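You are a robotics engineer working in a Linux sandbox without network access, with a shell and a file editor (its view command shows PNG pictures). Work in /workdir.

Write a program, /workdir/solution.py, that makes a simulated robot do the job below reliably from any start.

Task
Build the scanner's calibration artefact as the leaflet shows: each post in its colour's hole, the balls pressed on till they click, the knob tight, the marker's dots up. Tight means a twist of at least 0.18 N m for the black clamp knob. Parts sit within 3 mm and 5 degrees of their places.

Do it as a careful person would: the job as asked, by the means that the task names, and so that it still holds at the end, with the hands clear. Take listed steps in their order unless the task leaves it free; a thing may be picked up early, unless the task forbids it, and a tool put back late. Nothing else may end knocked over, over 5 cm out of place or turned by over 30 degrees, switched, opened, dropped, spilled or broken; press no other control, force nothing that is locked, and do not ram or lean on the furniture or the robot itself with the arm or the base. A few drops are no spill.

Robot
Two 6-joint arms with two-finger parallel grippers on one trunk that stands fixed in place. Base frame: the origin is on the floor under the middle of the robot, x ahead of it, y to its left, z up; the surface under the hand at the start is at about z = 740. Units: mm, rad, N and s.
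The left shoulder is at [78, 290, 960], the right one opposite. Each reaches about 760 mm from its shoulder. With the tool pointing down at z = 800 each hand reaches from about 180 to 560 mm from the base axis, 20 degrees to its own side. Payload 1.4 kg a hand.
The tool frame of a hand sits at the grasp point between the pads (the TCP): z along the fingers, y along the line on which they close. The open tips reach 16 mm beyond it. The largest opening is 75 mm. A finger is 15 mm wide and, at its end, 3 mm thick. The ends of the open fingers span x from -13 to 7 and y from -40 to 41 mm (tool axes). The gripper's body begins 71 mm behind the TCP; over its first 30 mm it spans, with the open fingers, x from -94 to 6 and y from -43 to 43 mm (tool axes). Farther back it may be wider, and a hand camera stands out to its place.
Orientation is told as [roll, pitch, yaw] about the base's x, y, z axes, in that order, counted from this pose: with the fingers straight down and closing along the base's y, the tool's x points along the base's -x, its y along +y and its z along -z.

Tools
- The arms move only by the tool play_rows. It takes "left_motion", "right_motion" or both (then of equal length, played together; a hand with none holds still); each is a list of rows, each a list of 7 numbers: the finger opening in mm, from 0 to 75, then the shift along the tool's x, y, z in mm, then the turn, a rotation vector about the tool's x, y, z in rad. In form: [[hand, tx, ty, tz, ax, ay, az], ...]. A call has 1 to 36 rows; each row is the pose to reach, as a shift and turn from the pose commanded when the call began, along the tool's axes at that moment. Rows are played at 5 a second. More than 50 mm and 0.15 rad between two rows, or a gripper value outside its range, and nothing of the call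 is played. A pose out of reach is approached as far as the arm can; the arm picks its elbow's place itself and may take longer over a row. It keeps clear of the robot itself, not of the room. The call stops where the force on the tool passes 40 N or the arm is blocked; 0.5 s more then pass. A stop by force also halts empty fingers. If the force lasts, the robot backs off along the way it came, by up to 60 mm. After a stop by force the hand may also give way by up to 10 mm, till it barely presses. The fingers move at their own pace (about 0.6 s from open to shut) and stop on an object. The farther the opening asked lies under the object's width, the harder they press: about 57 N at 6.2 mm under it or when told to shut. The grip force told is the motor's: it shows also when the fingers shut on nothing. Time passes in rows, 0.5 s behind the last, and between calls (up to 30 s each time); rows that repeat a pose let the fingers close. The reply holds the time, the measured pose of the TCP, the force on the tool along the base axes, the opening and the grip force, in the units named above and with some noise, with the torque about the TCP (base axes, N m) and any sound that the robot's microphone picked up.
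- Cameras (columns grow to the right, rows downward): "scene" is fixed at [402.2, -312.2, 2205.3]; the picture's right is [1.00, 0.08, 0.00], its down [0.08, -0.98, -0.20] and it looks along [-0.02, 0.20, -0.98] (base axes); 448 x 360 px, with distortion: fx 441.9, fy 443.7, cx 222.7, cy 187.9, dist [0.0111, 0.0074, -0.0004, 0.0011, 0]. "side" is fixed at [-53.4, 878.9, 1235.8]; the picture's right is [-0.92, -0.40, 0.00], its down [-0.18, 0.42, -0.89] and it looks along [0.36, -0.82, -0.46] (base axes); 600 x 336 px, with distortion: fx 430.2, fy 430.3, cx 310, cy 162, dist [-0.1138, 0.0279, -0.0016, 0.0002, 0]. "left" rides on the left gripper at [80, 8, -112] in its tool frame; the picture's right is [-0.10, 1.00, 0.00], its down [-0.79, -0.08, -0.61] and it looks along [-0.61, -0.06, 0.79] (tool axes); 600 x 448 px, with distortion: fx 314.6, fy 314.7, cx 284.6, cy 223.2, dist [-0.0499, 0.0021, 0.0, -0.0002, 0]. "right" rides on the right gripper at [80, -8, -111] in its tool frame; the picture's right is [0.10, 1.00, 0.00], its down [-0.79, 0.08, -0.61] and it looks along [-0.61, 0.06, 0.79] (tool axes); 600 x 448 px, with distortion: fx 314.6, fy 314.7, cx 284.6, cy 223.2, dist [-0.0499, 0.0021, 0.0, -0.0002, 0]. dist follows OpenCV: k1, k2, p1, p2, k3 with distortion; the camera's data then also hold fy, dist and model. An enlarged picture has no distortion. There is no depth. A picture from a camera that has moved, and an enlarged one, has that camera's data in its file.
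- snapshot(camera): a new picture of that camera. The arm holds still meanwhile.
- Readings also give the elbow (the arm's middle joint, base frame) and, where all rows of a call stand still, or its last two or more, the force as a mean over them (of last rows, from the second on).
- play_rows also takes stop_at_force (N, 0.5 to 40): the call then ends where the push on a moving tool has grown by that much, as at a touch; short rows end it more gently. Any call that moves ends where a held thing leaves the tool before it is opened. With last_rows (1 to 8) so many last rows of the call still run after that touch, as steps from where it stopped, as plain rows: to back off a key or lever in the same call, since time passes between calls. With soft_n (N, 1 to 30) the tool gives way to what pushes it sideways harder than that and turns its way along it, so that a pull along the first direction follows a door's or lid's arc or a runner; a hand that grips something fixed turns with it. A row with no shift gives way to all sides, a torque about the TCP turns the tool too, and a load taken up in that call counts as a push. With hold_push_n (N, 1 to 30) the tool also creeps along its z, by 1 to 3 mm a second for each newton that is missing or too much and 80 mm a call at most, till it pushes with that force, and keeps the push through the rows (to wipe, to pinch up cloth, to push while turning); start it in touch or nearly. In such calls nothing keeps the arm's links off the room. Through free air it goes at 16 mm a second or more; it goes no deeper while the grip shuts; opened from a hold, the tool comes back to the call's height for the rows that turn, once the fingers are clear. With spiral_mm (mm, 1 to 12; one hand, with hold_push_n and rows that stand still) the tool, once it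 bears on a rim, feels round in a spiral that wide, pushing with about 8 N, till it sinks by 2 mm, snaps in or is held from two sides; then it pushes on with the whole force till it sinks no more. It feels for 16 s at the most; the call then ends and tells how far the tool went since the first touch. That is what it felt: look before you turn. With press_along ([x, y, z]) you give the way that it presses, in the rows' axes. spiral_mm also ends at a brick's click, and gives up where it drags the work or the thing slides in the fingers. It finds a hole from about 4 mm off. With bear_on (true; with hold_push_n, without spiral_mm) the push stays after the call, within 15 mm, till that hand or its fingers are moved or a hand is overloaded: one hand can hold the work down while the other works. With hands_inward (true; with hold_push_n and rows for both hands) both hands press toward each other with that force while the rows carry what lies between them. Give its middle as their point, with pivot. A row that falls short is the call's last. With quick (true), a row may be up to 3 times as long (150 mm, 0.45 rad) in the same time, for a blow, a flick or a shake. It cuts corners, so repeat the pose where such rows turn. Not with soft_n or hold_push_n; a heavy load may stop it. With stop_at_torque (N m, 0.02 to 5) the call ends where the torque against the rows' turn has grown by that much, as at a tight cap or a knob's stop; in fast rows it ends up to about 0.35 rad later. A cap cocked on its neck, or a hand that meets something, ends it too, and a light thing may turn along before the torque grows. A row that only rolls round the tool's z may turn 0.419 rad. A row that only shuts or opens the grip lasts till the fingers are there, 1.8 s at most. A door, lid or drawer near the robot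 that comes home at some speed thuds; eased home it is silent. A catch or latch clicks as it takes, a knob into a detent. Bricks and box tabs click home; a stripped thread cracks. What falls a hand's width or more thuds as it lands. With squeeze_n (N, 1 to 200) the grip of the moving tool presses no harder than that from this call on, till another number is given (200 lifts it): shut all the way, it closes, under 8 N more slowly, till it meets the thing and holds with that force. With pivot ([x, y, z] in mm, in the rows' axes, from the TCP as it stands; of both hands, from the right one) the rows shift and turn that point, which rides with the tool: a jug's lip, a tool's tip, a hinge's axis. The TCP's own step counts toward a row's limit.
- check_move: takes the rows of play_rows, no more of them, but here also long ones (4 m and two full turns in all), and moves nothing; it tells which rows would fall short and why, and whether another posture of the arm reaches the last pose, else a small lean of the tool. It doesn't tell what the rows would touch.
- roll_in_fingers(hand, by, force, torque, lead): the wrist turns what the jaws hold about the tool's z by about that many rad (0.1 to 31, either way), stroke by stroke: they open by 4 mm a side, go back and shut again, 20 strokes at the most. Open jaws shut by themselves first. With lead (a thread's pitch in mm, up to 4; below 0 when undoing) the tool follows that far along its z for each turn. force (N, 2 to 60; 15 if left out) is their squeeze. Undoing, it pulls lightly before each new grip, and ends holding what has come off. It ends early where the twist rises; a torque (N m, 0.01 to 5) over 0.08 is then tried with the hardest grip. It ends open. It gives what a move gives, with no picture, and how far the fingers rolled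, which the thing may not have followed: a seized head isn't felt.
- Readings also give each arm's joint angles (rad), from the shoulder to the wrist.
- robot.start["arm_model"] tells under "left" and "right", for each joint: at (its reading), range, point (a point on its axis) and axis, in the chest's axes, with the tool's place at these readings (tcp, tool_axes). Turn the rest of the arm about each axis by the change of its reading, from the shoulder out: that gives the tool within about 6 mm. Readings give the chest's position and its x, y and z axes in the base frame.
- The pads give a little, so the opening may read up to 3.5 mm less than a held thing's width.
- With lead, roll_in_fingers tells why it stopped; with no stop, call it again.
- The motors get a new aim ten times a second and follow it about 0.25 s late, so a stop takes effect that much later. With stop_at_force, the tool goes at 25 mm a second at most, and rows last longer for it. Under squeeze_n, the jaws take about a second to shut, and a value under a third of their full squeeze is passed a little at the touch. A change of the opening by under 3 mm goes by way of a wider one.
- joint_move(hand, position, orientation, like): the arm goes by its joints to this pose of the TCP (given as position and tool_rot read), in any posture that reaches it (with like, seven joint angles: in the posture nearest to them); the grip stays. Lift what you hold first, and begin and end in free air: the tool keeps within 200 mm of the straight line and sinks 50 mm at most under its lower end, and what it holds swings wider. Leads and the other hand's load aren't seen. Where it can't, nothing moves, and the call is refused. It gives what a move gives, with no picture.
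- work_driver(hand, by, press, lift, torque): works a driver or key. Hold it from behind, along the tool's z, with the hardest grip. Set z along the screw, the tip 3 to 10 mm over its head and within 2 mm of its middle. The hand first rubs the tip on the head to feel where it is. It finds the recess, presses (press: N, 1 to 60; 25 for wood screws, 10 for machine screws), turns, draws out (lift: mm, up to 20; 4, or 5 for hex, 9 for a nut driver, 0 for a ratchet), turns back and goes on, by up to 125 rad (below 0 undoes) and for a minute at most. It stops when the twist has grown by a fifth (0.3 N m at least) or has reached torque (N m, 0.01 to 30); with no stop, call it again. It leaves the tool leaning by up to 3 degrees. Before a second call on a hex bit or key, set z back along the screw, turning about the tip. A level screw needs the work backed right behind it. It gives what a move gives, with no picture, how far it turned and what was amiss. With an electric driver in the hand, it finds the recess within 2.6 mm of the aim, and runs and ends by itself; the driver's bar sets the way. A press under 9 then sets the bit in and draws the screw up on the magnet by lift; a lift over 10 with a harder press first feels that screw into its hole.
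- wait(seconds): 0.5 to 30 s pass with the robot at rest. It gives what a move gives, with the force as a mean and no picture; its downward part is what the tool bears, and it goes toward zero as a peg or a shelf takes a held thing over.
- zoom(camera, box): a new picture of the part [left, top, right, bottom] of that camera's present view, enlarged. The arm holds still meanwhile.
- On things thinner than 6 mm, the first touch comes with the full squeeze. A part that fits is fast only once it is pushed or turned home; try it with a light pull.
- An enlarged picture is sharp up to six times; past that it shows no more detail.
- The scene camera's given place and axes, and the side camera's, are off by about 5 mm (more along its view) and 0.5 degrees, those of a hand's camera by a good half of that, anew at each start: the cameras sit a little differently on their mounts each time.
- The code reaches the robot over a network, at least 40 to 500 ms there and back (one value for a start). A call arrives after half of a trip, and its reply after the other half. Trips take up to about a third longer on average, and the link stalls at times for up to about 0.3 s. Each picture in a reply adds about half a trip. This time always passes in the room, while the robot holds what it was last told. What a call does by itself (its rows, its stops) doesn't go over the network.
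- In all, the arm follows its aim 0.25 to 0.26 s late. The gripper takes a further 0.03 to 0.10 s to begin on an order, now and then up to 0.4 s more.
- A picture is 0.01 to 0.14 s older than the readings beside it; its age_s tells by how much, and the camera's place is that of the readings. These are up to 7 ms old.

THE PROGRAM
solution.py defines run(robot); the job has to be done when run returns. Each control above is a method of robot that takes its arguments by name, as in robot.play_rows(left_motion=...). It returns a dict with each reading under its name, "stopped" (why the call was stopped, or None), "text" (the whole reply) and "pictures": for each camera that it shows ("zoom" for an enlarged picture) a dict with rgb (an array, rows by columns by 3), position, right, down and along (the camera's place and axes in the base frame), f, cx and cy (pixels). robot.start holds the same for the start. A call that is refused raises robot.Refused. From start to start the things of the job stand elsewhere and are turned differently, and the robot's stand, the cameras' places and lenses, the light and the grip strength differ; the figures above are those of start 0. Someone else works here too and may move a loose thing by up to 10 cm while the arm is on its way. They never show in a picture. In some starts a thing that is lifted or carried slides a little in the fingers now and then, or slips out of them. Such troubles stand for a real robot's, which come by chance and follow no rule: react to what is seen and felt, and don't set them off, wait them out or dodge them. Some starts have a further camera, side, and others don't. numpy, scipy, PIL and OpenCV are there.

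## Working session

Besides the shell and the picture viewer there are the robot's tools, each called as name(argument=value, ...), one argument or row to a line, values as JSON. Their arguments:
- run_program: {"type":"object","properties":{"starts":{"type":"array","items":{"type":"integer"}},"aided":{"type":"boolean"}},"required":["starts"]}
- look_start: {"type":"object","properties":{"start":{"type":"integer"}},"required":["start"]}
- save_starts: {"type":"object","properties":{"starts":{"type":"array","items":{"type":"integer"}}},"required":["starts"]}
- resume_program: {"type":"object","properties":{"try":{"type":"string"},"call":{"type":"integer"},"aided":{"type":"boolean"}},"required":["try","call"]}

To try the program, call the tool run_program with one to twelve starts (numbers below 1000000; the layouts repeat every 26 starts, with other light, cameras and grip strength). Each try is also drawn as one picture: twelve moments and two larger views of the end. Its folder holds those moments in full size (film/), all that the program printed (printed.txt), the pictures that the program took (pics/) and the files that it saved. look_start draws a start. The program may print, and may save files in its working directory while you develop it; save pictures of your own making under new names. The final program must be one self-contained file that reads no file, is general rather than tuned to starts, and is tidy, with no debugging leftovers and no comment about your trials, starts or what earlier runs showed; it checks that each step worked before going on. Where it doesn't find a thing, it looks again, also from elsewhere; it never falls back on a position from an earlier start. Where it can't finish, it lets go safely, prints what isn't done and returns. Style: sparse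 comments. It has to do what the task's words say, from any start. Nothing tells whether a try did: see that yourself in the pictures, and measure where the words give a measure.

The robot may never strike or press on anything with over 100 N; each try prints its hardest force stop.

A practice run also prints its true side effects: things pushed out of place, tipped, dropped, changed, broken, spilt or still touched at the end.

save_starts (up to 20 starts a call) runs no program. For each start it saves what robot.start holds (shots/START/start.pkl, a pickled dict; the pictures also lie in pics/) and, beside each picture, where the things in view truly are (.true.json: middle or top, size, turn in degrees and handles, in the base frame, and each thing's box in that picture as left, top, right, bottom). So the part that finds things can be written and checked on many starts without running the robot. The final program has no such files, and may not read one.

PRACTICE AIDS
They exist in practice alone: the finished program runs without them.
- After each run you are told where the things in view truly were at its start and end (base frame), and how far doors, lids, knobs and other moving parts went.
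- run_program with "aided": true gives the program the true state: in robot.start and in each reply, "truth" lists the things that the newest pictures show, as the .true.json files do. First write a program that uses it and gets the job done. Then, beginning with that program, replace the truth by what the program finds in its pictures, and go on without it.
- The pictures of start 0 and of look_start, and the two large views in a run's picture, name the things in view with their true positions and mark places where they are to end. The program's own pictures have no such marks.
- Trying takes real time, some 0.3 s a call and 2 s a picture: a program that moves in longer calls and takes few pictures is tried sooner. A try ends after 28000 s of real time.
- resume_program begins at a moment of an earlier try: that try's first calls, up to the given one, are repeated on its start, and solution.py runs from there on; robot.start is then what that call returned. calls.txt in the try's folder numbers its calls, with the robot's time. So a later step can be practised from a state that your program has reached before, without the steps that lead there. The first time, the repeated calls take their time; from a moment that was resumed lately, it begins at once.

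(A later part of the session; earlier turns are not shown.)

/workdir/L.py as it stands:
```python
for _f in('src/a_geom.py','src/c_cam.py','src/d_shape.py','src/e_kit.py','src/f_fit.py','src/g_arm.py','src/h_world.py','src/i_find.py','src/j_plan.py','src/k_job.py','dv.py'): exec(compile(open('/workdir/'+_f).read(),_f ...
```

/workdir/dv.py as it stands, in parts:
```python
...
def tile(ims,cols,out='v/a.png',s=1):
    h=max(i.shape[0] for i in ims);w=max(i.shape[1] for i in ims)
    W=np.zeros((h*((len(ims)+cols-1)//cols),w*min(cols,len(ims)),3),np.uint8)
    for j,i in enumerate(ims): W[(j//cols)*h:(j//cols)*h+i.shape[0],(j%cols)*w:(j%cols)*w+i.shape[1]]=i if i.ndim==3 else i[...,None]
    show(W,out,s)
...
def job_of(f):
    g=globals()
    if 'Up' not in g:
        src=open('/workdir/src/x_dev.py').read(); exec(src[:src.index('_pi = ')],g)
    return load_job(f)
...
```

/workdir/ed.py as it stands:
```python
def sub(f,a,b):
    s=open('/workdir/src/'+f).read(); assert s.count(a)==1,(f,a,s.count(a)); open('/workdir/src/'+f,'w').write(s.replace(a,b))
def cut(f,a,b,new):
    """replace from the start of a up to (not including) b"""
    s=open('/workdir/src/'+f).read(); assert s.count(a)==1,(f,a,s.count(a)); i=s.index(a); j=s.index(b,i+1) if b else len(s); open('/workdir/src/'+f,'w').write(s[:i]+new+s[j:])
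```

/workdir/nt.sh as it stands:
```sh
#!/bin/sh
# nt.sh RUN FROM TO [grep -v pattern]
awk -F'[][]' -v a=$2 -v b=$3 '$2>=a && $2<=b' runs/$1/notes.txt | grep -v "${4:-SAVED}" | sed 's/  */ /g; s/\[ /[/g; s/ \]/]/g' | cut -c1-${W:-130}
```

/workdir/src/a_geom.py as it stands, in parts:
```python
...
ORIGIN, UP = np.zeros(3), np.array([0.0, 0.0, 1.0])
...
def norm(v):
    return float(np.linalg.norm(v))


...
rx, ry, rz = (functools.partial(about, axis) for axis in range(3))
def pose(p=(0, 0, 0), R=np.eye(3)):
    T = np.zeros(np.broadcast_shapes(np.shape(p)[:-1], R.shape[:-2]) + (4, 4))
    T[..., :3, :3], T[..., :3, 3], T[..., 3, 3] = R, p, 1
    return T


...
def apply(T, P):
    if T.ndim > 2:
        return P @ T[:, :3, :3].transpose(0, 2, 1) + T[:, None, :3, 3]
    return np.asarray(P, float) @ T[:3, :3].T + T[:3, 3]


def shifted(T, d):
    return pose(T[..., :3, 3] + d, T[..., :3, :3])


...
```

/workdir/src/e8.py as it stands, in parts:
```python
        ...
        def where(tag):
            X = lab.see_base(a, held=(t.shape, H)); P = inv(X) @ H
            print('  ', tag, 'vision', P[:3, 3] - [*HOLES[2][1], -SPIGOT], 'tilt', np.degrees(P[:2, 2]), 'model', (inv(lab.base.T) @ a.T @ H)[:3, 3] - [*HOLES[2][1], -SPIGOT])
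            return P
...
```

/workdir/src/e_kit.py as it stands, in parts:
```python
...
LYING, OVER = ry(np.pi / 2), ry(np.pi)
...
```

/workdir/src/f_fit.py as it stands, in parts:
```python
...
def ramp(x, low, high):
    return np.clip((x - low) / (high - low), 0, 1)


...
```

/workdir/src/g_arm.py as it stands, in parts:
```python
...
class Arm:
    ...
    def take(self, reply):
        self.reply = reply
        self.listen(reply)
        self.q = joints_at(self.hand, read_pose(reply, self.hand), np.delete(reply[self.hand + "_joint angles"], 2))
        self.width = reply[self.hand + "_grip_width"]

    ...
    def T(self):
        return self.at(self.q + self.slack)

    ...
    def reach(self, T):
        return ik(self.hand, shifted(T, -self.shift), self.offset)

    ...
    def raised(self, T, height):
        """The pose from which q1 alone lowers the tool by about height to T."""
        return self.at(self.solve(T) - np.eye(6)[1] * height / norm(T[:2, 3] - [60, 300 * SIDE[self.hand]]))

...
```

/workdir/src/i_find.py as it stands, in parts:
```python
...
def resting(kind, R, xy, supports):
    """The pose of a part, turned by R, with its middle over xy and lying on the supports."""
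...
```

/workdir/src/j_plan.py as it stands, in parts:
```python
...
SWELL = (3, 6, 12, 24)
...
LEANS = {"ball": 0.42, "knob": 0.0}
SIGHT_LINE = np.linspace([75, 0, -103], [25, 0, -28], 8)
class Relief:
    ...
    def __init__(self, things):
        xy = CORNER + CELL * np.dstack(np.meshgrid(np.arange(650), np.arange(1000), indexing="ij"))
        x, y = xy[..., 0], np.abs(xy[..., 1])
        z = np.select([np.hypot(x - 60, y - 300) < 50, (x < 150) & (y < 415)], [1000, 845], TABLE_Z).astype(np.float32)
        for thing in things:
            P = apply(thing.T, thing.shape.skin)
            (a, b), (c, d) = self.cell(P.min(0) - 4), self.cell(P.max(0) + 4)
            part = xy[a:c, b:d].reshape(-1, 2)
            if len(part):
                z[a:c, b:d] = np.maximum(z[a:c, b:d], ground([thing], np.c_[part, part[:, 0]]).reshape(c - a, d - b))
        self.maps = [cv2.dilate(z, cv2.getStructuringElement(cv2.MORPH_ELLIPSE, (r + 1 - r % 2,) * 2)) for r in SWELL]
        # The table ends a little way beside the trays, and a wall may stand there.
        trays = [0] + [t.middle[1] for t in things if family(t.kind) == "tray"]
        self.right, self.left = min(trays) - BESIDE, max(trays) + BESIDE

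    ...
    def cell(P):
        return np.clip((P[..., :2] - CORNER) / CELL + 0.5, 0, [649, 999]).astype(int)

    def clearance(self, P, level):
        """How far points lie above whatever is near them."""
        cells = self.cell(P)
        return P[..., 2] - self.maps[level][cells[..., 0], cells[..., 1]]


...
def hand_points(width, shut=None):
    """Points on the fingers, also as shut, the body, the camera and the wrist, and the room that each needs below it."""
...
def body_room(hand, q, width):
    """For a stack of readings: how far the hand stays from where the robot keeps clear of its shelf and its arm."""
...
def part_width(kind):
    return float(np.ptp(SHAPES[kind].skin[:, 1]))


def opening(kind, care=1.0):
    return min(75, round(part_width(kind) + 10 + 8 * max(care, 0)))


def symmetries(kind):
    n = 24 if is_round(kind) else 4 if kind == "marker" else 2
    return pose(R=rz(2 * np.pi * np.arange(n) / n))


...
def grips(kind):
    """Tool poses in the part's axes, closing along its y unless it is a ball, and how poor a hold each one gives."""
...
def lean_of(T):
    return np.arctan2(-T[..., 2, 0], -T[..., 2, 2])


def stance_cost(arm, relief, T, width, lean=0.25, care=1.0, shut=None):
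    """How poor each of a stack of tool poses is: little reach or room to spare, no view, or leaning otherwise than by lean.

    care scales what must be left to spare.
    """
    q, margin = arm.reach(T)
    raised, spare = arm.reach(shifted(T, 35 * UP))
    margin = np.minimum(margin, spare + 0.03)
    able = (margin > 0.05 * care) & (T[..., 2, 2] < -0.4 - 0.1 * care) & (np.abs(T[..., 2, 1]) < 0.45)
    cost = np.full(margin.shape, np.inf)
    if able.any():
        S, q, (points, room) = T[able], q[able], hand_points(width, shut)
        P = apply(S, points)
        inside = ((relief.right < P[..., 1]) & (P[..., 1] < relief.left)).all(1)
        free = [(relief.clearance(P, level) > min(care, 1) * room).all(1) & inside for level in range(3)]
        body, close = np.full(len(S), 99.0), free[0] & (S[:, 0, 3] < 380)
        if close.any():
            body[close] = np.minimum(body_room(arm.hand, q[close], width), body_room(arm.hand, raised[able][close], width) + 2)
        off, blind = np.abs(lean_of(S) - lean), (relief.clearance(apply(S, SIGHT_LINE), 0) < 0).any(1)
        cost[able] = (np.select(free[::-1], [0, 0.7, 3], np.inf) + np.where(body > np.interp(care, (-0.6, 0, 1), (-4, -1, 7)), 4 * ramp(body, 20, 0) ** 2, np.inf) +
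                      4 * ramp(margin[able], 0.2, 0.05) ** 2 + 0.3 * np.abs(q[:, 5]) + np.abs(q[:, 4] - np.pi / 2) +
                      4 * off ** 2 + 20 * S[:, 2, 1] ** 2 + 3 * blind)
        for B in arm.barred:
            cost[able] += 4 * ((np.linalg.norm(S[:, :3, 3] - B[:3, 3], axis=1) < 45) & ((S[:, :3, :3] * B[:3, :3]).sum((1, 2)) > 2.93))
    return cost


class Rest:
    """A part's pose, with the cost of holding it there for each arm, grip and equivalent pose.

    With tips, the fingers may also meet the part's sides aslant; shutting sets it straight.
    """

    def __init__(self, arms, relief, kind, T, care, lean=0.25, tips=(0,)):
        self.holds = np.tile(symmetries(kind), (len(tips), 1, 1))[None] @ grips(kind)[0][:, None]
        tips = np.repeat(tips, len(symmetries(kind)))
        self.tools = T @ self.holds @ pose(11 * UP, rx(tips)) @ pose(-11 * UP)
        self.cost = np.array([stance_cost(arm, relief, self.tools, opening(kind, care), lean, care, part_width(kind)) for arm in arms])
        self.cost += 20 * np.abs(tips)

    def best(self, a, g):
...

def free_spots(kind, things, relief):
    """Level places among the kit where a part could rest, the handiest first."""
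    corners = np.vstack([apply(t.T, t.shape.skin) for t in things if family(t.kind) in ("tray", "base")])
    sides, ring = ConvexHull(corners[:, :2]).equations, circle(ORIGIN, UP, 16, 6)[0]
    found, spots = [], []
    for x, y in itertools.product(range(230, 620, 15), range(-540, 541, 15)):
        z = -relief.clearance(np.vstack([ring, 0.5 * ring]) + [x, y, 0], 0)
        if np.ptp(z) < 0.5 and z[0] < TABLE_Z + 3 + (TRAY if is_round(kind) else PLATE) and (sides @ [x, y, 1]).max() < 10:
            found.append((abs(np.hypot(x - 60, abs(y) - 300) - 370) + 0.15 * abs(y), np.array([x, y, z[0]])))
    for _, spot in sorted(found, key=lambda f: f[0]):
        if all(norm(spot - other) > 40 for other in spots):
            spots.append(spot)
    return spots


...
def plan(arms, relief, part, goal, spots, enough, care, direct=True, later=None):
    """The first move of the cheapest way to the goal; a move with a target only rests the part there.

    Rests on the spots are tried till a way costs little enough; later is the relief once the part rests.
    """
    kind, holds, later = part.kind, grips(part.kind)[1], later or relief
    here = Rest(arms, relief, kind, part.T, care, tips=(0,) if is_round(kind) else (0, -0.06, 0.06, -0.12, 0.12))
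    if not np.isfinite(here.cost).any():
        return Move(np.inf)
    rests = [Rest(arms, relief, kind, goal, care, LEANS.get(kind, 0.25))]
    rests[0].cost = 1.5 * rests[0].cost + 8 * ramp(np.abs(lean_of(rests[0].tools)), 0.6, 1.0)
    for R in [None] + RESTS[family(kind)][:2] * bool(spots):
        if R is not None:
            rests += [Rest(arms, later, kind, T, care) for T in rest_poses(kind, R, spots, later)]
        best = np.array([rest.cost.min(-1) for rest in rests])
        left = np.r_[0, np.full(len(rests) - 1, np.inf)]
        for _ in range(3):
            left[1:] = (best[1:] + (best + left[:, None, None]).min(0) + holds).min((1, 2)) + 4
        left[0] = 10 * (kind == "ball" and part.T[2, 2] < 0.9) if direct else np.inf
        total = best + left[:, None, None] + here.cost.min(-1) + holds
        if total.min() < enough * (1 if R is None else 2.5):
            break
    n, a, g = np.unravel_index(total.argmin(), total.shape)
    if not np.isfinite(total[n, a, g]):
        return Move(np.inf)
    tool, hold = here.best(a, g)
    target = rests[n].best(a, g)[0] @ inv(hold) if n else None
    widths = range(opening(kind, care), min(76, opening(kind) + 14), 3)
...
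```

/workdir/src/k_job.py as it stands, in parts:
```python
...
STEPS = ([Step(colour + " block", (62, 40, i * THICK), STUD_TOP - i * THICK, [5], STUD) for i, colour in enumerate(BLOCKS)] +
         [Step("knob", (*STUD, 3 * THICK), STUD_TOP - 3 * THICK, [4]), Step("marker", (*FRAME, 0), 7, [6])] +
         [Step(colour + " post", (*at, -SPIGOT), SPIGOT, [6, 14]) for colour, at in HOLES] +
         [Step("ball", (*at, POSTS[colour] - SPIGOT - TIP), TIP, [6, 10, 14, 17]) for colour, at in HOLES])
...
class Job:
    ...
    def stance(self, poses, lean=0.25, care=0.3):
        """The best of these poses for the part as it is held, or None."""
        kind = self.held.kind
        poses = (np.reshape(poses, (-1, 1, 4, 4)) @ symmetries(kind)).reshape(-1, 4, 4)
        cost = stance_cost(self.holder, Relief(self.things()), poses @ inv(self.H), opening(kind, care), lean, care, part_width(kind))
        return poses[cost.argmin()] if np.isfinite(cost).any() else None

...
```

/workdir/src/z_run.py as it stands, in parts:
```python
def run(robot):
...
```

```bash
cd /workdir; dmesg 2>/dev/null | grep -i -E "oom|killed" | tail -5; grep -E "DROP|TROUBLE|FAILED|found|put down|plan " runs/032_start{41,59,61,65,66}/notes.txt | awk -F'[][]' '$2>36' | sed 's/runs.032_start//; s/.notes.txt//; s/  */ /g' | grep -A100000 DROP | grep -E "DROP|TROUBLE|FAILED|put down|found (knob|marker)" | cut -c1-190
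```

```text
41:[58] DROP grey block [570.83 351.58 771.75]
41:[73] TROUBLE Lost('the grey block has left its place') [([570.0, 346.0, 751.0], -174.0, 6)] 
41:[89] found knob [(0.71, [328.0, 248.0, 754.0], 1), (0.22, [143.0, 519.0, 754.0], 1)]
41:[89] found marker [(0.67, [332.0, -220.0, 759.0], 1), (0.18, [200.0, 194.0, 762.0], 0)]
41:[247] DROP knob [500.32 100.35 858.89]
41:[259] TROUBLE Lost('the knob has left the stud') [([637.0, 211.0, 753.0], 167.0, 90)] 
41:[275] found knob [(0.38, [632.0, 215.0, 754.0], 1), (0.22, [145.0, 521.0, 754.0], 1)]
41:[275] found marker [(0.68, [332.0, -220.0, 759.0], 1), (0.18, [182.0, 230.0, 751.0], -1)]
41:[283] TROUBLE Lost('the knob is not where it was') [([637.0, 211.0, 753.0], 167.0, 90)] 
41:[298] found knob [(0.23, [633.0, 215.0, 754.0], 1), (0.21, [143.0, 520.0, 754.0], 1)]
41:[298] found marker [(0.68, [332.0, -220.0, 759.0], 1), (0.24, [179.0, 287.0, 762.0], 0)]
41:[308] found knob [(0.23, [632.0, 215.0, 754.0], 1), (0.21, [141.0, 520.0, 754.0], 1)]
41:[312] found knob [(0.26, [629.0, 221.0, 753.0], 0), (0.17, [517.0, 255.0, 754.0], 1)]
41:[314] found knob [(0.27, [631.0, 230.0, 753.0], 0), (0.26, [520.0, 256.0, 754.0], 1)]
41:[316] found knob [(0.19, [312.0, -121.0, 763.0], 1), (0.16, [147.0, -125.0, 753.0], 0)]
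41:[318] found knob [(0.2, [632.0, 215.0, 754.0], 1), (0.16, [397.0, -293.0, 761.0], 1)]
41:[325] found knob [(0.28, [187.0, -455.0, 754.0], 1), (0.21, [731.0, -639.0, 754.0], 1)]
41:[327] found knob [(0.11, [378.0, -599.0, 751.0], -1), (0.07, [615.0, -236.0, 754.0], 1)]
41:[329] found knob [(0.76, [360.0, 5.0, 754.0], 1), (0.31, [621.0, 192.0, 754.0], 1)]
41:[340] TROUBLE Lost('the knob is not where it was') [([637.0, 211.0, 753.0], 167.0, 90)] 
41:[355] found knob [(0.22, [633.0, 215.0, 754.0], 1), (0.21, [143.0, 519.0, 754.0], 1)]
41:[355] found marker [(0.67, [332.0, -220.0, 759.0], 1), (0.18, [204.0, 180.0, 751.0], -1)]
41:[365] found knob [(0.23, [630.0, 216.0, 754.0], 1), (0.22, [142.0, 518.0, 754.0], 1)]
41:[369] found knob [(0.24, [625.0, 225.0, 753.0], 0), (0.19, [516.0, 257.0, 754.0], 1)]
41:[371] found knob [(0.27, [520.0, 257.0, 754.0], 1), (0.22, [623.0, 234.0, 753.0], 0)]
41:[373] found knob [(0.18, [313.0, -120.0, 763.0], 1), (0.16, [145.0, -114.0, 753.0], 0)]
41:[375] found knob [(0.27, [638.0, 216.0, 753.0], 0), (0.15, [396.0, -290.0, 761.0], 1)]
41:[381] found knob [(0.33, [188.0, -455.0, 754.0], 1), (0.22, [738.0, -647.0, 754.0], 1)]
41:[383] found knob [(0.09, [493.0, -596.0, 751.0], -1), (0.07, [383.0, -602.0, 753.0], 0)]
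41:[385] found knob [(0.23, [187.0, -105.0, 754.0], 1), (0.15, [624.0, 190.0, 751.0], -1)]
41:[387] found knob [(0.1, [418.0, 257.0, 753.0], 0), (0.09, [383.0, 74.0, 776.0], 0)]
41:[393] TROUBLE Lost('the knob is not where it was') [([637.0, 211.0, 753.0], 167.0, 90)] 
41:[408] found knob [(0.23, [633.0, 215.0, 754.0], 1), (0.21, [140.0, 520.0, 754.0], 1)]
41:[408] found marker [(0.67, [332.0, -220.0, 759.0], 1), (0.24, [179.0, 287.0, 762.0], 0)]
41:[418] found knob [(0.25, [137.0, 197.0, 754.0], 1), (0.22, [632.0, 215.0, 754.0], 1)]
41:[422] found knob [(0.25, [629.0, 218.0, 753.0], 0), (0.18, [751.0, 630.0, 754.0], 1)]
41:[424] found knob [(0.24, [523.0, 255.0, 753.0], 0), (0.21, [630.0, 231.0, 753.0], 0)]
41:[426] found knob [(0.2, [312.0, -122.0, 763.0], 1), (0.16, [145.0, -116.0, 753.0], 0)]
41:[428] found knob [(0.26, [637.0, 215.0, 753.0], 0), (0.15, [395.0, -293.0, 761.0], 1)]
41:[434] found knob [(0.21, [187.0, -456.0, 754.0], 1), (0.19, [749.0, -627.0, 754.0], 1)]
41:[436] found knob [(0.07, [614.0, -238.0, 754.0], 1), (0.07, [488.0, -608.0, 753.0], 0)]
41:[438] found knob [(0.2, [187.0, -104.0, 754.0], 1), (0.17, [364.0, -6.0, 754.0], 1)]
41:[440] found knob [(0.12, [737.0, -103.0, 753.0], 0), (0.09, [564.0, -86.0, 751.0], -1)]
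41:[466] put down [379. 510. 759.36] 0.00 [0. 0. 0.] 2.02
59:[185] DROP knob [345.73 128.14 821.24]
59:[195] TROUBLE Lost('the knob has left the stud') [([335.0, 124.0, 774.0], -6.0, 0)] 
59:[209] found knob [(0.21, [343.0, 130.0, 777.0], 1), (0.16, [148.0, 440.0, 753.0], 0)]
59:[209] found marker [(0.54, [269.0, -367.0, 751.0], 1), (0.15, [271.0, -349.0, 762.0], 0)]
59:[218] found knob [(0.21, [343.0, 130.0, 777.0], 1), (0.16, [148.0, 440.0, 753.0], 0)]
59:[222] found knob [(0.23, [766.0, 611.0, 754.0], 1), (0.18, [426.0, 165.0, 754.0], 1)]
59:[224] found knob [(0.0, [709.0, 503.0, 754.0], 1), (0.0, [726.0, 507.0, 753.0], 0)]
59:[226] found knob [(0.2, [152.0, -131.0, 753.0], 0), (0.17, [219.0, -2.0, 751.0], -1)]
59:[228] found knob [(0.41, [662.0, -226.0, 753.0], 0), (0.12, [338.0, -151.0, 762.0], 1)]
59:[234] found knob [(0.27, [778.0, -637.0, 751.0], -1), (0.18, [756.0, -629.0, 754.0], 1)]
59:[236] found knob [(0.49, [779.0, -486.0, 754.0], 1), (0.41, [758.0, -478.0, 754.0], 1)]
59:[239] TROUBLE Lost('the knob is not where it was') [([335.0, 124.0, 774.0], -6.0, 0)] 
59:[253] found knob [(0.21, [343.0, 130.0, 777.0], 1), (0.15, [148.0, 440.0, 753.0], 0)]
59:[253] found marker [(0.55, [269.0, -367.0, 751.0], 1), (0.15, [282.0, -358.0, 762.0], 0)]
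59:[262] found knob [(0.21, [343.0, 130.0, 777.0], 1), (0.15, [148.0, 440.0, 753.0], 0)]
59:[266] found knob [(0.2, [426.0, 164.0, 754.0], 1), (0.19, [768.0, 608.0, 754.0], 1)]
59:[268] found knob [(0.02, [726.0, 503.0, 753.0], 0), (0.0, [756.0, 500.0, 753.0], 0)]
59:[270] found knob [(0.18, [150.0, -122.0, 753.0], 0), (0.15, [150.0, 79.0, 753.0], 0)]
59:[272] found knob [(0.37, [664.0, -226.0, 753.0], 0), (0.11, [338.0, -152.0, 762.0], 1)]
59:[278] found knob [(0.31, [780.0, -639.0, 751.0], -1), (0.19, [761.0, -631.0, 754.0], 1)]
59:[280] found knob [(0.07, [366.0, -601.0, 754.0], 1), (0.04, [449.0, -604.0, 753.0], 0)]
59:[282] found knob [(0.26, [343.0, 125.0, 777.0], 1), (0.13, [218.0, 2.0, 754.0], 1)]
59:[284] found knob [(0.2, [347.0, 126.0, 777.0], 1), (0.06, [282.0, 126.0, 777.0], 1)]
59:[290] TROUBLE Lost('the knob is not where it was') [([335.0, 124.0, 774.0], -6.0, 0)] 
59:[304] found knob [(0.21, [343.0, 130.0, 777.0], 1), (0.15, [148.0, 440.0, 753.0], 0)]
59:[304] found marker [(0.54, [269.0, -367.0, 751.0], 1), (0.16, [263.0, 134.0, 781.0], -1)]
59:[313] found knob [(0.21, [343.0, 130.0, 777.0], 1), (0.15, [148.0, 440.0, 753.0], 0)]
59:[317] found knob [(0.21, [426.0, 165.0, 754.0], 1), (0.2, [768.0, 607.0, 754.0], 1)]
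59:[319] found knob [(0.03, [460.0, 427.0, 758.0], -1), (0.01, [733.0, 505.0, 753.0], 0)]
59:[321] found knob [(0.2, [150.0, -123.0, 753.0], 0), (0.15, [150.0, 76.0, 753.0], 0)]
59:[323] found knob [(0.32, [625.0, -153.0, 753.0], 0), (0.23, [658.0, -223.0, 753.0], 0)]
59:[329] found knob [(0.29, [759.0, -612.0, 754.0], 1), (0.04, [549.0, -85.0, 751.0], -1)]
59:[331] found knob [(0.56, [758.0, -490.0, 754.0], 1), (0.31, [778.0, -498.0, 754.0], 1)]
59:[333] TROUBLE Lost('no grip takes the knob to its place') [([335.0, 124.0, 774.0], -6.0, 0)] 
59:[347] found knob [(0.21, [343.0, 130.0, 777.0], 1), (0.16, [148.0, 440.0, 753.0], 0)]
59:[347] found marker [(0.54, [269.0, -367.0, 751.0], 1), (0.2, [282.0, -358.0, 762.0], 0)]
59:[356] found knob [(0.21, [343.0, 130.0, 777.0], 1), (0.16, [148.0, 440.0, 753.0], 0)]
59:[360] found knob [(0.24, [774.0, 613.0, 754.0], 1), (0.18, [426.0, 165.0, 754.0], 1)]
59:[362] found knob [(0.01, [729.0, 504.0, 753.0], 0), (0.0, [511.0, 423.0, 761.0], 1)]
59:[364] found knob [(0.21, [150.0, -129.0, 753.0], 0), (0.15, [328.0, -149.0, 762.0], 1)]
59:[366] found knob [(0.27, [665.0, -231.0, 753.0], 0), (0.25, [621.0, -139.0, 753.0], 0)]
59:[372] found knob [(0.17, [766.0, -631.0, 754.0], 1), (0.08, [749.0, -636.0, 751.0], -1)]
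59:[374] found knob [(0.26, [778.0, -486.0, 754.0], 1), (0.05, [764.0, -477.0, 753.0], 0)]
59:[376] found knob [(0.25, [341.0, 117.0, 777.0], 1), (0.19, [428.0, 1.0, 754.0], 1)]
59:[378] found knob [(0.19, [347.0, 117.0, 777.0], 1), (0.15, [434.0, 2.0, 754.0], 1)]
59:[385] TROUBLE Lost('the knob is not where it was') [([335.0, 124.0, 774.0], -6.0, 0)] 
59:[399] found knob [(0.21, [343.0, 130.0, 777.0], 1), (0.15, [148.0, 439.0, 753.0], 0)]
59:[399] found marker [(0.54, [269.0, -367.0, 751.0], 1), (0.15, [286.0, -358.0, 762.0], 0)]
59:[408] found knob [(0.21, [343.0, 130.0, 777.0], 1), (0.15, [148.0, 440.0, 753.0], 0)]
59:[412] found knob [(0.21, [426.0, 164.0, 754.0], 1), (0.19, [765.0, 608.0, 754.0], 1)]
59:[414] found knob [(0.02, [461.0, 428.0, 758.0], -1), (0.01, [729.0, 508.0, 753.0], 0)]
59:[416] found knob [(0.16, [150.0, -121.0, 753.0], 0), (0.14, [150.0, 80.0, 753.0], 0)]
59:[418] found knob [(0.12, [338.0, -151.0, 762.0], 1), (0.11, [385.0, -268.0, 761.0], 1)]
59:[424] found knob [(0.23, [765.0, -609.0, 754.0], 1), (0.05, [485.0, -373.0, 753.0], 0)]
59:[426] found knob [(0.05, [370.0, -603.0, 753.0], 0), (0.04, [391.0, -603.0, 753.0], 0)]
59:[428] found knob [(0.24, [341.0, 117.0, 777.0], 1), (0.19, [428.0, 1.0, 754.0], 1)]
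59:[430] found knob [(0.2, [346.0, 117.0, 777.0], 1), (0.16, [434.0, 2.0, 754.0], 1)]
61:[58] TROUBLE Lost('the grey block has slipped out') [([352.0, 238.0, 754.0], 79.0, 0)] 
61:[78] found knob [(0.61, [299.0, 30.0, 754.0], 1), (0.23, [234.0, -491.0, 754.0], 1)]
61:[78] found marker [(0.21, [589.0, -52.0, 773.0], -1), (0.21, [547.0, -438.0, 751.0], 1)]
61:[91] DROP grey block [372.11 118.9 781.15]
61:[95] TROUBLE Lost('the grey block has slipped out') [([368.0, 129.0, 746.0], -8.0, 0)] 
61:[113] found knob [(0.61, [299.0, 30.0, 754.0], 1), (0.22, [234.0, -492.0, 754.0], 1)]
61:[113] found marker [(0.21, [547.0, -438.0, 751.0], 1), (0.15, [344.0, 239.0, 760.0], -1)]
61:[198] put down [365. 90. 740.] 1.00 [0. 0. 0.] -2.00
61:[258] TROUBLE Trouble('the fingers missed the green block') [([364.0, -10.0, 746.0], -37.0, 0)] 
61:[267] TROUBLE Lost('the green block is not where it was') [([364.0, -10.0, 746.0], -37.0, 0)] 
61:[285] found knob [(0.61, [299.0, 30.0, 754.0], 1), (0.22, [234.0, -485.0, 751.0], -1)]
61:[285] found marker [(0.27, [152.0, -155.0, 762.0], 0), (0.21, [547.0, -438.0, 751.0], 1)]
61:[345] DROP knob [491.98 -29.39 845.43]
61:[357] TROUBLE Lost('the knob has left the stud') [([489.0, -19.0, 781.0], 41.0, 0)] 
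61:[376] found knob [(0.18, [235.0, -493.0, 754.0], 1), (0.12, [496.0, -22.0, 776.0], 1)]
61:[376] found marker [(0.27, [152.0, -155.0, 762.0], 0), (0.21, [547.0, -438.0, 751.0], 1)]
61:[389] found knob [(0.23, [234.0, -491.0, 754.0], 1), (0.12, [496.0, -22.0, 776.0], 1)]
61:[393] found knob [(0.21, [231.0, 492.0, 754.0], 1), (0.18, [741.0, 615.0, 754.0], 1)]
61:[395] found knob [(0.03, [474.0, 421.0, 758.0], -1), (0.02, [618.0, 313.0, 754.0], 1)]
61:[397] found knob [(0.24, [234.0, 205.0, 754.0], 1), (0.21, [492.0, -29.0, 776.0], 1)]
61:[399] found knob [(0.1, [487.0, 170.0, 776.0], 1), (0.09, [549.0, -23.0, 775.0], 0)]
61:[405] found knob [(0.23, [230.0, -467.0, 754.0], 1), (0.19, [183.0, -478.0, 753.0], 0)]
61:[408] found knob [(0.06, [549.0, -255.0, 761.0], 1), (0.03, [635.0, -724.0, 754.0], 1)]
61:[410] found knob [(0.4, [476.0, -179.0, 759.0], -1), (0.2, [234.0, -208.0, 754.0], 1)]
61:[412] found knob [(0.15, [497.0, -25.0, 776.0], 1), (0.14, [547.0, 708.0, 754.0], 1)]
61:[418] TROUBLE Lost('the knob is not where it was') [([489.0, -19.0, 781.0], 41.0, 0)] 
61:[436] found knob [(0.22, [234.0, -484.0, 751.0], -1), (0.12, [496.0, -22.0, 776.0], 1)]
61:[436] found marker [(0.27, [152.0, -153.0, 762.0], 0), (0.21, [547.0, -438.0, 751.0], 1)]
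61:[449] found knob [(0.22, [234.0, -485.0, 751.0], -1), (0.12, [496.0, -22.0, 776.0], 1)]
61:[453] found knob [(0.26, [227.0, 479.0, 754.0], 1), (0.22, [230.0, 376.0, 754.0], 1)]
61:[455] found knob [(0.02, [477.0, 422.0, 761.0], 1), (0.0, [742.0, 517.0, 751.0], -1)]
61:[457] found knob [(0.22, [232.0, -75.0, 754.0], 1), (0.19, [234.0, 204.0, 754.0], 1)]
61:[459] found knob [(0.18, [496.0, -31.0, 776.0], 1), (0.09, [487.0, 171.0, 776.0], 1)]
61:[465] found knob [(0.2, [228.0, -467.0, 751.0], -1), (0.19, [182.0, -477.0, 753.0], 0)]
61:[467] found knob [(0.07, [549.0, -252.0, 761.0], 1), (0.0, [736.0, -527.0, 751.0], -1)]
61:[469] found knob [(0.31, [735.0, 702.0, 754.0], 1), (0.15, [598.0, -68.0, 776.0], 1)]
61:[471] found knob [(0.15, [496.0, -24.0, 776.0], 1), (0.14, [545.0, 709.0, 754.0], 1)]
61:[477] TROUBLE Lost('the knob is not where it was') [([489.0, -19.0, 781.0], 41.0, 0)] 
61:[495] found knob [(0.24, [231.0, -488.0, 754.0], 1), (0.12, [496.0, -21.0, 776.0], 1)]
61:[495] found marker [(0.27, [152.0, -152.0, 762.0], 0), (0.21, [547.0, -438.0, 751.0], 1)]
61:[508] found knob [(0.19, [235.0, -489.0, 751.0], -1), (0.13, [496.0, -22.0, 776.0], 1)]
61:[512] found knob [(0.26, [227.0, 480.0, 754.0], 1), (0.25, [227.0, 567.0, 754.0], 1)]
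61:[514] found knob [(0.06, [558.0, 335.0, 760.0], 0), (0.02, [474.0, 344.0, 759.0], -1)]
61:[516] found knob [(0.31, [482.0, 216.0, 761.0], 0), (0.2, [232.0, -69.0, 754.0], 1)]
61:[518] found knob [(0.1, [551.0, -1.0, 775.0], 0), (0.09, [560.0, -217.0, 762.0], 1)]
61:[524] found knob [(0.24, [230.0, -468.0, 754.0], 1), (0.21, [186.0, -478.0, 753.0], 0)]
61:[526] found knob [(0.07, [549.0, -252.0, 762.0], 1), (0.03, [639.0, -375.0, 751.0], -1)]
61:[528] found knob [(0.22, [479.0, -191.0, 759.0], -1), (0.19, [234.0, -209.0, 754.0], 1)]
61:[530] found knob [(0.27, [631.0, 122.0, 776.0], 0), (0.16, [497.0, -25.0, 776.0], 1)]
61:[541] TROUBLE Lost('the knob is not where it was') [([489.0, -19.0, 781.0], 41.0, 0)] 
61:[559] found knob [(0.22, [234.0, -484.0, 751.0], -1), (0.13, [496.0, -22.0, 776.0], 1)]
61:[559] found marker [(0.27, [152.0, -154.0, 762.0], 0), (0.21, [547.0, -438.0, 751.0], 1)]
65:[135] TROUBLE Lost('the green block has slipped out') [([339.0, -348.0, 754.0], -66.0, 0)] 
65:[151] found knob [(0.61, [412.0, 362.0, 760.0], 1), (0.28, [195.0, -527.0, 754.0], 1)]
65:[151] found marker [(0.21, [279.0, -44.0, 751.0], 1), (0.2, [763.0, -116.0, 762.0], 0)]
65:[223] DROP knob [523.78 225.43 897.7 ]
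65:[239] TROUBLE Lost('the knob has left the stud') [([510.0, 208.0, 760.0], 96.0, 0)] 
65:[254] found knob [(0.63, [521.0, 215.0, 767.0], 1), (0.29, [195.0, -527.0, 754.0], 1)]
65:[254] found marker [(0.21, [279.0, -44.0, 751.0], 1), (0.2, [763.0, -116.0, 762.0], 0)]
65:[505] found marker [(0.21, [279.0, -44.0, 751.0], 1), (0.2, [763.0, -116.0, 762.0], 0)]
65:[509] found marker [(0.17, [190.0, 631.0, 751.0], -1), (0.16, [679.0, 311.0, 762.0], 0)]
65:[511] found marker [(0.33, [798.0, 283.0, 762.0], 0), (0.3, [754.0, 294.0, 762.0], 0)]
65:[513] found marker [(0.38, [276.0, -48.0, 751.0], -1), (0.13, [282.0, -33.0, 762.0], 0)]
65:[515] found marker [(0.14, [443.0, -29.0, 779.0], -1), (0.06, [451.0, -389.0, 771.0], 0)]
65:[521] found marker [(0.11, [165.0, -525.0, 751.0], -1), (0.06, [560.0, -100.0, 751.0], -1)]
65:[523] found marker [(0.08, [427.0, -419.0, 769.0], 0), (0.04, [527.0, -391.0, 773.0], 0)]
65:[525] found marker [(0.44, [274.0, -58.0, 751.0], 1), (0.23, [182.0, 165.0, 751.0], -1)]
65:[527] found marker [(0.18, [441.0, -49.0, 781.0], -1), (0.11, [437.0, -82.0, 777.0], 1)]
65:[540] DROP marker [392.41 -13.93 813.45]
65:[556] TROUBLE Trouble('the marker is not home') [([355.0, -101.0, 751.0], 10.0, 180)] 
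65:[565] TROUBLE Lost('the marker is not where it was') [([355.0, -101.0, 751.0], 10.0, 180)] 
65:[581] found marker [(0.19, [763.0, -116.0, 762.0], 0), (0.17, [363.0, -88.0, 751.0], -1)]
65:[591] found marker [(0.19, [763.0, -116.0, 762.0], 0), (0.17, [363.0, -88.0, 751.0], -1)]
65:[595] found marker [(0.18, [687.0, 306.0, 762.0], 0), (0.17, [191.0, 630.0, 751.0], -1)]
65:[597] found marker [(0.3, [733.0, 299.0, 762.0], 0), (0.3, [752.0, 294.0, 762.0], 0)]
65:[599] found marker [(0.34, [362.0, -93.0, 751.0], -1), (0.2, [356.0, -83.0, 762.0], 0)]
65:[601] found marker [(0.42, [365.0, -94.0, 751.0], -1), (0.14, [362.0, -78.0, 751.0], -1)]
65:[607] found marker [(0.12, [165.0, -525.0, 751.0], -1), (0.09, [176.0, -518.0, 762.0], 0)]
65:[609] found marker [(0.12, [424.0, -417.0, 769.0], 0), (0.05, [520.0, -392.0, 774.0], 0)]
65:[611] found marker [(0.33, [357.0, -100.0, 751.0], -1), (0.26, [181.0, 181.0, 751.0], -1)]
66:[57] put down [320. -75. 740.] 1.00 [0. 0. 0.] 3.72
66:[203] DROP knob [583.52 270.23 862.28]
66:[219] TROUBLE Lost('the knob has left the stud') [([575.0, 268.0, 760.0], 126.0, 0)] 
66:[234] found knob [(0.71, [585.0, 264.0, 758.0], 1), (0.1, [456.0, -139.0, 776.0], 1)]
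66:[234] found marker [(0.54, [324.0, -185.0, 751.0], 1), (0.28, [116.0, -417.0, 762.0], 0)]
66:[252] put down [350. 0. 740.] 1.00 [0. 0. 0.] -0.23
66:[485] DROP marker [ 462.21 -126.88 814.06]
66:[501] TROUBLE Trouble('the marker is not home') [([461.0, -118.0, 777.0], -7.0, 10)] 
66:[593] put down [ 320. -101. 748.] 0.00 [0. 0. 0.] 6.78
66:[617] put down [ 410. -510. 748.29] 1.00 [0. 0. 0.] 4.64
```

```bash
cd /workdir; for s in 55 56 57 60 67 70 85; do grep -E "DROP|TROUBLE|FAILED|put down|STEP" runs/032_start$s/notes.txt | sed 's/  */ /g' | grep -v "STEP" | cut -c1-150 | sed "s/^/$s:/"; done; grep -h "found marker" runs/03[12]_*/notes.txt runs/029_*/notes.txt | awk -F'[][]' '$2<25' | grep -o "^.\{60\}" | awk '{print $4}' | tr -d '[(,' | sort -n | tr '\n' ' '
```

```text
55:[57] DROP grey block [515.45 3.21 840.18]
55:[73] TROUBLE Lost('the grey block has left its place') [([522.0, 3.0, 761.0], -75.0, 24)] 
55:[231] DROP knob [517.81 359.68 826.22]
55:[247] TROUBLE Lost('the knob has left the stud') [([511.0, 346.0, 752.0], 14.0, 0)] 
55:[552] TROUBLE Lost('the red post is not where it was') [([186.0, 206.0, 766.0], 76.0, 0), ([425.0, 34.0, 775.0], 32.0, 0)] 
56:[66] put down [275. 90. 740.] 1.00 [0. 0. 0.] 0.74
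56:[224] DROP knob [519.76 -43.62 845.07]
56:[243] TROUBLE Lost('the knob has left the stud') [([504.0, -40.0, 774.0], 130.0, 73)] 
56:[302] TROUBLE Lost('the knob is not where it was') [([504.0, -40.0, 774.0], 130.0, 73)] 
56:[354] TROUBLE Lost('the knob is not where it was') [([504.0, -40.0, 774.0], 130.0, 73)] 
56:[408] TROUBLE Lost('the knob is not where it was') [([504.0, -40.0, 774.0], 130.0, 73)] 
56:[459] TROUBLE Lost('the knob is not where it was') [([504.0, -40.0, 774.0], 130.0, 73)] 
57:[50] DROP grey block [264.03 215.19 776.86]
57:[65] TROUBLE Lost('the grey block has left its place') [([254.0, 193.0, 754.0], 148.0, 9)] 
57:[138] TROUBLE Lost('the orange block is not where it was') [([279.0, -86.0, 746.0], -79.0, 0)] 
57:[607] DROP yellow post [496.25 404.51 868.13]
57:[623] TROUBLE Lost('the yellow post has left its place') [([345.0, 550.0, 748.0], -31.0, 90), ([482.0, 230.0, 785.0], -90.0, 0)] 
60:[192] DROP knob [512.65 41.28 789.84]
60:[202] TROUBLE Lost('the knob has left the stud') [([519.0, 48.0, 752.0], 88.0, 0)] 
60:[540] DROP yellow post [395.18 178.51 845.17]
60:[556] TROUBLE Lost('the yellow post has left its place') [([449.0, 166.0, 748.0], -112.0, 90), ([460.0, 245.0, 785.0], -87.0, 0)] 
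60:[626] put down [485. 353. 755.88] 0.00 [0. 0. 0.] 2.50
67:[83] TROUBLE Lost('the orange block is not where it was') [([304.0, 57.0, 746.0], 114.0, 0)] 
67:[148] DROP green block [263.11 -56.64 780.18]
67:[165] TROUBLE Lost('the green block has left its place') [([271.0, -55.0, 746.0], 147.0, 0)] 
67:[232] DROP knob [328.07 249.03 795.62]
67:[244] TROUBLE Lost('the knob has left the stud') [([333.0, 244.0, 752.0], 163.0, 0)] 
67:[501] DROP red post [450.84 295.63 831.89]
67:[517] TROUBLE Lost('the red post has left its place') [([520.0, 279.0, 748.0], -91.0, 90), ([231.0, 448.0, 766.0], 26.0, 0)] 
67:[583] TROUBLE Lost('no grip takes the red post to its place') [([520.0, 279.0, 748.0], -91.0, 90), ([456.0, 190.0, 775.0], -78.0, 0)] 
67:[602] TROUBLE Lost('no grip takes the red post to its place') [([520.0, 279.0, 748.0], -91.0, 90), ([456.0, 190.0, 775.0], -78.0, 0)] 
70:[341] DROP marker [ 322.06 -197.5 789.92]
70:[357] TROUBLE Trouble('the marker is not home') [([325.0, -174.0, 755.0], -3.0, 10)] 
70:[370] TROUBLE Lost('the marker is not where it was') [([325.0, -174.0, 755.0], -3.0, 10)] 
70:[482] put down [ 294. -105. 748.] 0.00 [0. 0. 0.] 5.21
70:[508] put down [ 395. -240. 747.33] 1.00 [0. 0. 0.] 5.24
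70:[592] DROP yellow post [436.86 93.37 814.11]
70:[607] TROUBLE Lost('the yellow post has left its place') [([359.0, -2.0, 786.0], -147.0, 0), ([394.0, 114.0, 770.0], -119.0, 90)] 
85:[130] DROP green block [415.23 -70.42 770.99]
85:[145] TROUBLE Lost('the green block has left its place') [([415.0, -56.0, 746.0], -87.0, 0)] 
85:[211] DROP knob [381.97 292.34 804.07]
85:[222] TROUBLE Lost('the knob has left the stud') [([379.0, 299.0, 760.0], 24.0, 0)] 
85:[566] DROP yellow post [463.31 291.6 823.23]
85:[581] TROUBLE Lost('the yellow post has left its place') [([340.0, 29.0, 786.0], -163.0, 0), ([464.0, 278.0, 752.0], -133.0, 80)] 
0.21 0.21 0.36 0.37 0.38 0.42 0.43 0.48 0.48 0.49 0.49 0.5 0.5 0.51 0.51 0.51 0.51 0.52 0.52 0.52 0.53 0.54 0.54 0.54 0.55 0.56 0.59 0.61 0.63 0.63 0.64 0.66 0.68 0.69 
```

```bash
cd /workdir; ls runs/032_start85 runs/032_start67 | tr '\n' ' '; for s in 85 57 67 70 60; do W=170 ./nt.sh 032_start$s 555 700 | grep -E "found (yellow|red)|plan|TROUBLE|put" | sed "s/^/$s:/" | tail -7; done; cat > t49.py <<'E'
exec(open('L.py').read())
import resource,time
rss=lambda:resource.getrusage(resource.RUSAGE_SELF).ru_maxrss//1024
print('start',rss())
CASES={'85':('trouble581',8,(464,278),-133),'57':('trouble623',7,(345,550),-31),'67':('trouble517',5,(520,279),-91),'70':('trouble607',8,(394,114),-119),'60':('trouble556',7,(449,166),-112)}
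for k in sys.argv[1:]:
    f,i,xy,yaw=CASES[k]; job=job_of(f'032_start{k}/{f}'); step=STEPS[i]
    part=min([t for t in job.loose if t.kind==step.kind],key=lambda t:norm(t.middle-(job.base.T@step.T)[:3,3]))
    job.held=job.placed=None
    part.T=resting(step.kind,rz(np.radians(yaw))@LYING,xy,job.fixed[1:]+[job.base])
    note=lambda *a:print(*a)
    t=time.time(); m=job.plan(step,[part],10); print(k,len(grips(step.kind)[0]),len(hand_points(46,16)[0]),round(time.time()-t),'s',rss(),'MB',m and m.target is not None and (m.target[:3,3].round(),m.target[2,2].round()))
E
python3 t49.py 57
```

```text
runs/032_start67: cal.pkl calls.txt done0.pkl done1.pkl done2.pkl done3.pkl done4.pkl done5.pkl film film.png log.pkl notes.txt pics printed.txt solution.py trouble165.pkl trouble244.pkl trouble517.pkl trouble583.pkl trouble602.pkl trouble83.pkl  runs/032_start85: cal.pkl calls.txt done0.pkl done1.pkl done2.pkl done3.pkl done4.pkl done5.pkl done6.pkl done7.pkl film film.png notes.txt pics printed.txt solution.py trouble145.pkl trouble222.pkl trouble581.pkl 85:[555] plan yellow post 1.00 0.88 left True (array([458., 336., 786.]), 12)
85:[581] TROUBLE Lost('the yellow post has left its place') [([340.0, 29.0, 786.0], -163.0, 0), ([464.0, 278.0, 752.0], -133.0, 80)] 
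85:[596] found yellow post [(0.63, [464.0, 269.0, 748.0], 0), (0.28, [461.0, 287.0, 748.0], 0)]
57:[596] plan yellow post 1.00 0.85 left True (array([494., 405., 784.]), 12)
57:[623] TROUBLE Lost('the yellow post has left its place') [([345.0, 550.0, 748.0], -31.0, 90), ([482.0, 230.0, 785.0], -90.0, 0)] 
57:[635] found yellow post [(0.57, [493.0, 252.0, 786.0], 1), (0.55, [354.0, 574.0, 748.0], 0), (0.37, [348.0, 561.0, 777.0], 1)]
57:[635] plan yellow post 1.00 0.87 left True (array([493., 252., 786.]), 12)
57:[668] plan yellow post 1.00 18.38 left False (array([354., 574., 748.]), 12)
67:[598] found yellow post [(0.64, [486.0, 487.0, 782.0], 1), (0.63, [483.0, 336.0, 786.0], 1), (0.13, [488.0, 480.0, 753.0], 0)]
67:[598] plan red post -0.60 inf None True None
67:[602] plan red post -0.60 inf None True None
67:[602] TROUBLE Lost('no grip takes the red post to its place') [([520.0, 279.0, 748.0], -91.0, 90), ([456.0, 190.0, 775.0], -78.0, 0)] 
67:[617] found red post [(0.68, [519.0, 282.0, 748.0], 0), (0.45, [524.0, 281.0, 766.0], 1)]
67:[617] found yellow post [(0.64, [486.0, 487.0, 782.0], 1), (0.63, [483.0, 336.0, 786.0], 1), (0.13, [487.0, 480.0, 753.0], 0)]
67:[617] plan red post -0.60 inf None True None
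70:[582] plan yellow post 1.00 0.81 left True (array([483., 222., 785.]), 12)
70:[607] TROUBLE Lost('the yellow post has left its place') [([359.0, -2.0, 786.0], -147.0, 0), ([394.0, 114.0, 770.0], -119.0, 90)] 
70:[622] found yellow post [(0.63, [392.0, 109.0, 770.0], 0), (0.23, [374.0, 120.0, 770.0], 0)]
70:[622] plan yellow post 1.00 18.25 left False (array([392., 109., 770.]), 12)
60:[556] TROUBLE Lost('the yellow post has left its place') [([449.0, 166.0, 748.0], -112.0, 90), ([460.0, 245.0, 785.0], -87.0, 0)] 
60:[572] found yellow post [(0.65, [455.0, 238.0, 785.0], 1), (0.58, [449.0, 157.0, 748.0], 0), (0.23, [453.0, 243.0, 756.0], 0)]
60:[572] plan yellow post 1.00 0.90 left True (array([455., 238., 785.]), 12)
60:[612] plan yellow post 1.00 21.83 left False (array([449., 157., 748.]), 18)
60:[626] put down [485. 353. 755.88] 0.00 [0. 0. 0.] 2.50
60:[629] plan yellow post 1.00 13.95 left False (array([486., 391., 756.]), -30)
start 98
plan yellow post 1.0 12.524815350186795 left False (array([345., 550., 748.]), -30)
57 900 533 25 s 666 MB (array([305., -75., 740.]), np.float64(1.0))
```

```bash
cd /workdir; python3 - <<'E'
exec(open('ed.py').read())
cut('j_plan.py','def stance_cost(','def free_spots(','''def stance_cost(arm, relief, T, width, lean=0.25, care=1.0, shut=None):
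    """How poor each of a stack of tool poses is: little reach or room to spare, no view, or leaning otherwise than by lean.

    care scales what must be left to spare.
    """
    shape, T = T.shape[:-2], T.reshape(-1, 4, 4)
    cost, (points, room) = np.full(len(T), np.inf), hand_points(width, shut)
    down = np.flatnonzero((T[:, 2, 2] < -0.4 - 0.1 * care) & (np.abs(T[:, 2, 1]) < 0.45))
    (q, margin), (raised, spare) = arm.reach(T[down]), arm.reach(shifted(T[down], 35 * UP))
    margin = np.minimum(margin, spare + 0.03)
    able = np.flatnonzero(margin > 0.05 * care)
    for i in np.array_split(able, 1 + len(able) // 200):
        P = apply(T[down[i]], points)
        free = (relief.clearances(P)[..., :3] > min(care, 1) * room[:, None]).all(1)
        fits = free[:, 0] & ((relief.right < P[..., 1]) & (P[..., 1] < relief.left)).all(1)
        i, free = i[fits], free[fits]
        S, body = T[down[i]], np.full(len(i), 99.0)
        close = S[:, 0, 3] < 380
        if close.any():
            body[close] = np.minimum(body_room(arm.hand, q[i[close]], width), body_room(arm.hand, raised[i[close]], width) + 2)
        blind = (relief.clearance(apply(S, SIGHT_LINE), 0) < 0).any(1)
        barred = sum((np.linalg.norm(S[:, :3, 3] - B[:3, 3], axis=1) < 45) & ((S[:, :3, :3] * B[:3, :3]).sum((1, 2)) > 2.93)
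                     for B in arm.barred)
        crowded = np.where(body > np.interp(care, (-0.6, 0, 1), (-4, -1, 7)), 4 * ramp(body, 20, 0) ** 2, np.inf)
        strained = 4 * ramp(margin[i], 0.2, 0.05) ** 2 + 0.3 * np.abs(q[i, 5]) + np.abs(q[i, 4] - np.pi / 2)
        cost[down[i]] = (np.select(free.T[:0:-1], [0, 0.7], 3) + crowded + strained +
                         4 * (lean_of(S) - lean) ** 2 + 20 * S[:, 2, 1] ** 2 + 3 * blind + 4 * barred)
    return cost.reshape(shape)


class Rest:
    """A part's pose, with the cost of holding it there for each arm and grip, at the best of its equivalent poses.

    With tips, the fingers may also meet the part's sides aslant; shutting sets it straight. A seat asks more of a stance.
    """

    def __init__(self, arms, relief, kind, T, care, tips=(0,), seat=False):
        self.T, self.grips = T, grips(kind)[0]
        self.turns, tips = np.tile(symmetries(kind), (len(tips), 1, 1)), np.repeat(tips, len(symmetries(kind)))
        self.slants = pose(11 * UP, rx(tips)) @ pose(-11 * UP)
        tools = (T @ self.turns) @ self.grips[:, None]
        tools, lean = tools @ self.slants if tips.any() else tools, LEANS.get(kind, 0.25) if seat else 0.25
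        cost = np.array([stance_cost(arm, relief, tools, opening(kind, care), lean, care, part_width(kind)) for arm in arms])
        cost = 1.5 * cost + 8 * ramp(np.abs(lean_of(tools)), 0.6, 1.0) if seat else cost + 20 * np.abs(tips)
        self.cost, self.choice = cost.min(-1), cost.argmin(-1)

    def best(self, a, g):
        """The tool's pose, and how it then holds the part."""
        hold = self.turns[self.choice[a, g]] @ self.grips[g]
        return self.T @ hold @ self.slants[self.choice[a, g]], hold


''')
sub('j_plan.py','''    rests = [Rest(arms, relief, kind, goal, care, LEANS.get(kind, 0.25))]
    rests[0].cost = 1.5 * rests[0].cost + 8 * ramp(np.abs(lean_of(rests[0].tools)), 0.6, 1.0)
''','''    rests = [Rest(arms, relief, kind, goal, care, seat=True)]
''')
sub('j_plan.py','best = np.array([rest.cost.min(-1) for rest in rests])','best = np.array([rest.cost for rest in rests])')
sub('j_plan.py','here.cost.min(-1) + holds','here.cost + holds')
sub('j_plan.py','''        self.maps = [cv2.dilate(z, cv2.getStructuringElement(cv2.MORPH_ELLIPSE, (r + 1 - r % 2,) * 2)) for r in SWELL]
''','''        self.maps = np.dstack([cv2.dilate(z, cv2.getStructuringElement(cv2.MORPH_ELLIPSE, (r + 1 - r % 2,) * 2)) for r in SWELL])
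''')
sub('j_plan.py','''    def clearance(self, P, level):
        """How far points lie above whatever is near them."""
        cells = self.cell(P)
        return P[..., 2] - self.maps[level][cells[..., 0], cells[..., 1]]
''','''    def clearances(self, P):
        """How far points lie above whatever is near them, for each margin."""
        return P[..., 2:] - self.maps.reshape(-1, len(SWELL)).take(self.cell(P) @ [1000, 1], 0)

    def clearance(self, P, level):
        return self.clearances(P)[..., level]
''')
E
grep -n "Rest(" src/k_job.py; grep -n "def apply" -A8 src/a_geom.py; cat > t50.py <<'E'
import cProfile,pstats,sys
sys.argv=['x']+sys.argv[1:]
cProfile.run(open('t49.py').read(),'/tmp/prof'); pstats.Stats('/tmp/prof').sort_stats('tottime').print_stats(12)
E
python3 t50.py 57 | cut -c1-150 | grep -v "^$"
```

```text
350:                now, then = (Rest(self.arms, Relief(self.things(part, steps)), part.kind, part.T, 1.0).cost.min()
60:def apply(T, P):
61-    if T.ndim > 2:
62-        return P @ T[:, :3, :3].transpose(0, 2, 1) + T[:, None, :3, 3]
63-    return np.asarray(P, float) @ T[:3, :3].T + T[:3, 3]
64-
65-
66-def shifted(T, d):
67-    return pose(T[..., :3, 3] + d, T[..., :3, :3])
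68-
start 101
plan yellow post 1.0 12.524815350186795 left False (array([345., 550., 748.]), -30)
57 900 533 17 s 155 MB (array([305., -75., 740.]), np.float64(1.0))
Tue Dec 22 18:44:55 2026    /tmp/prof
         1297285 function calls (1278027 primitive calls) in 17.541 seconds
   Ordered by: internal time
   List reduced from 2668 to 12 due to restriction <12>
   ncalls  tottime  percall  cumtime  percall filename:lineno(function)
    26464    4.738    0.000    4.738    0.000 {method 'reduce' of 'numpy.ufunc' objects}
     1970    3.034    0.002    7.248    0.004 src/j_plan.py:53(body_room)
     6178    2.015    0.000    2.019    0.000 src/a_geom.py:60(apply)
      122    1.536    0.013   16.291    0.134 src/j_plan.py:104(stance_cost)
     5090    1.416    0.000    2.377    0.000 src/j_plan.py:30(cell)
     5046    1.158    0.000    3.860    0.001 src/j_plan.py:34(clearances)
      244    0.340    0.001    0.420    0.002 src/a_geom.py:136(ik)
     5048    0.319    0.000    0.319    0.000 {method 'take' of 'numpy.ndarray' objects}
     1970    0.180    0.000    0.428    0.000 src/a_geom.py:115(arm_frames)
    15605    0.138    0.000    0.156    0.000 src/a_geom.py:38(about)
```

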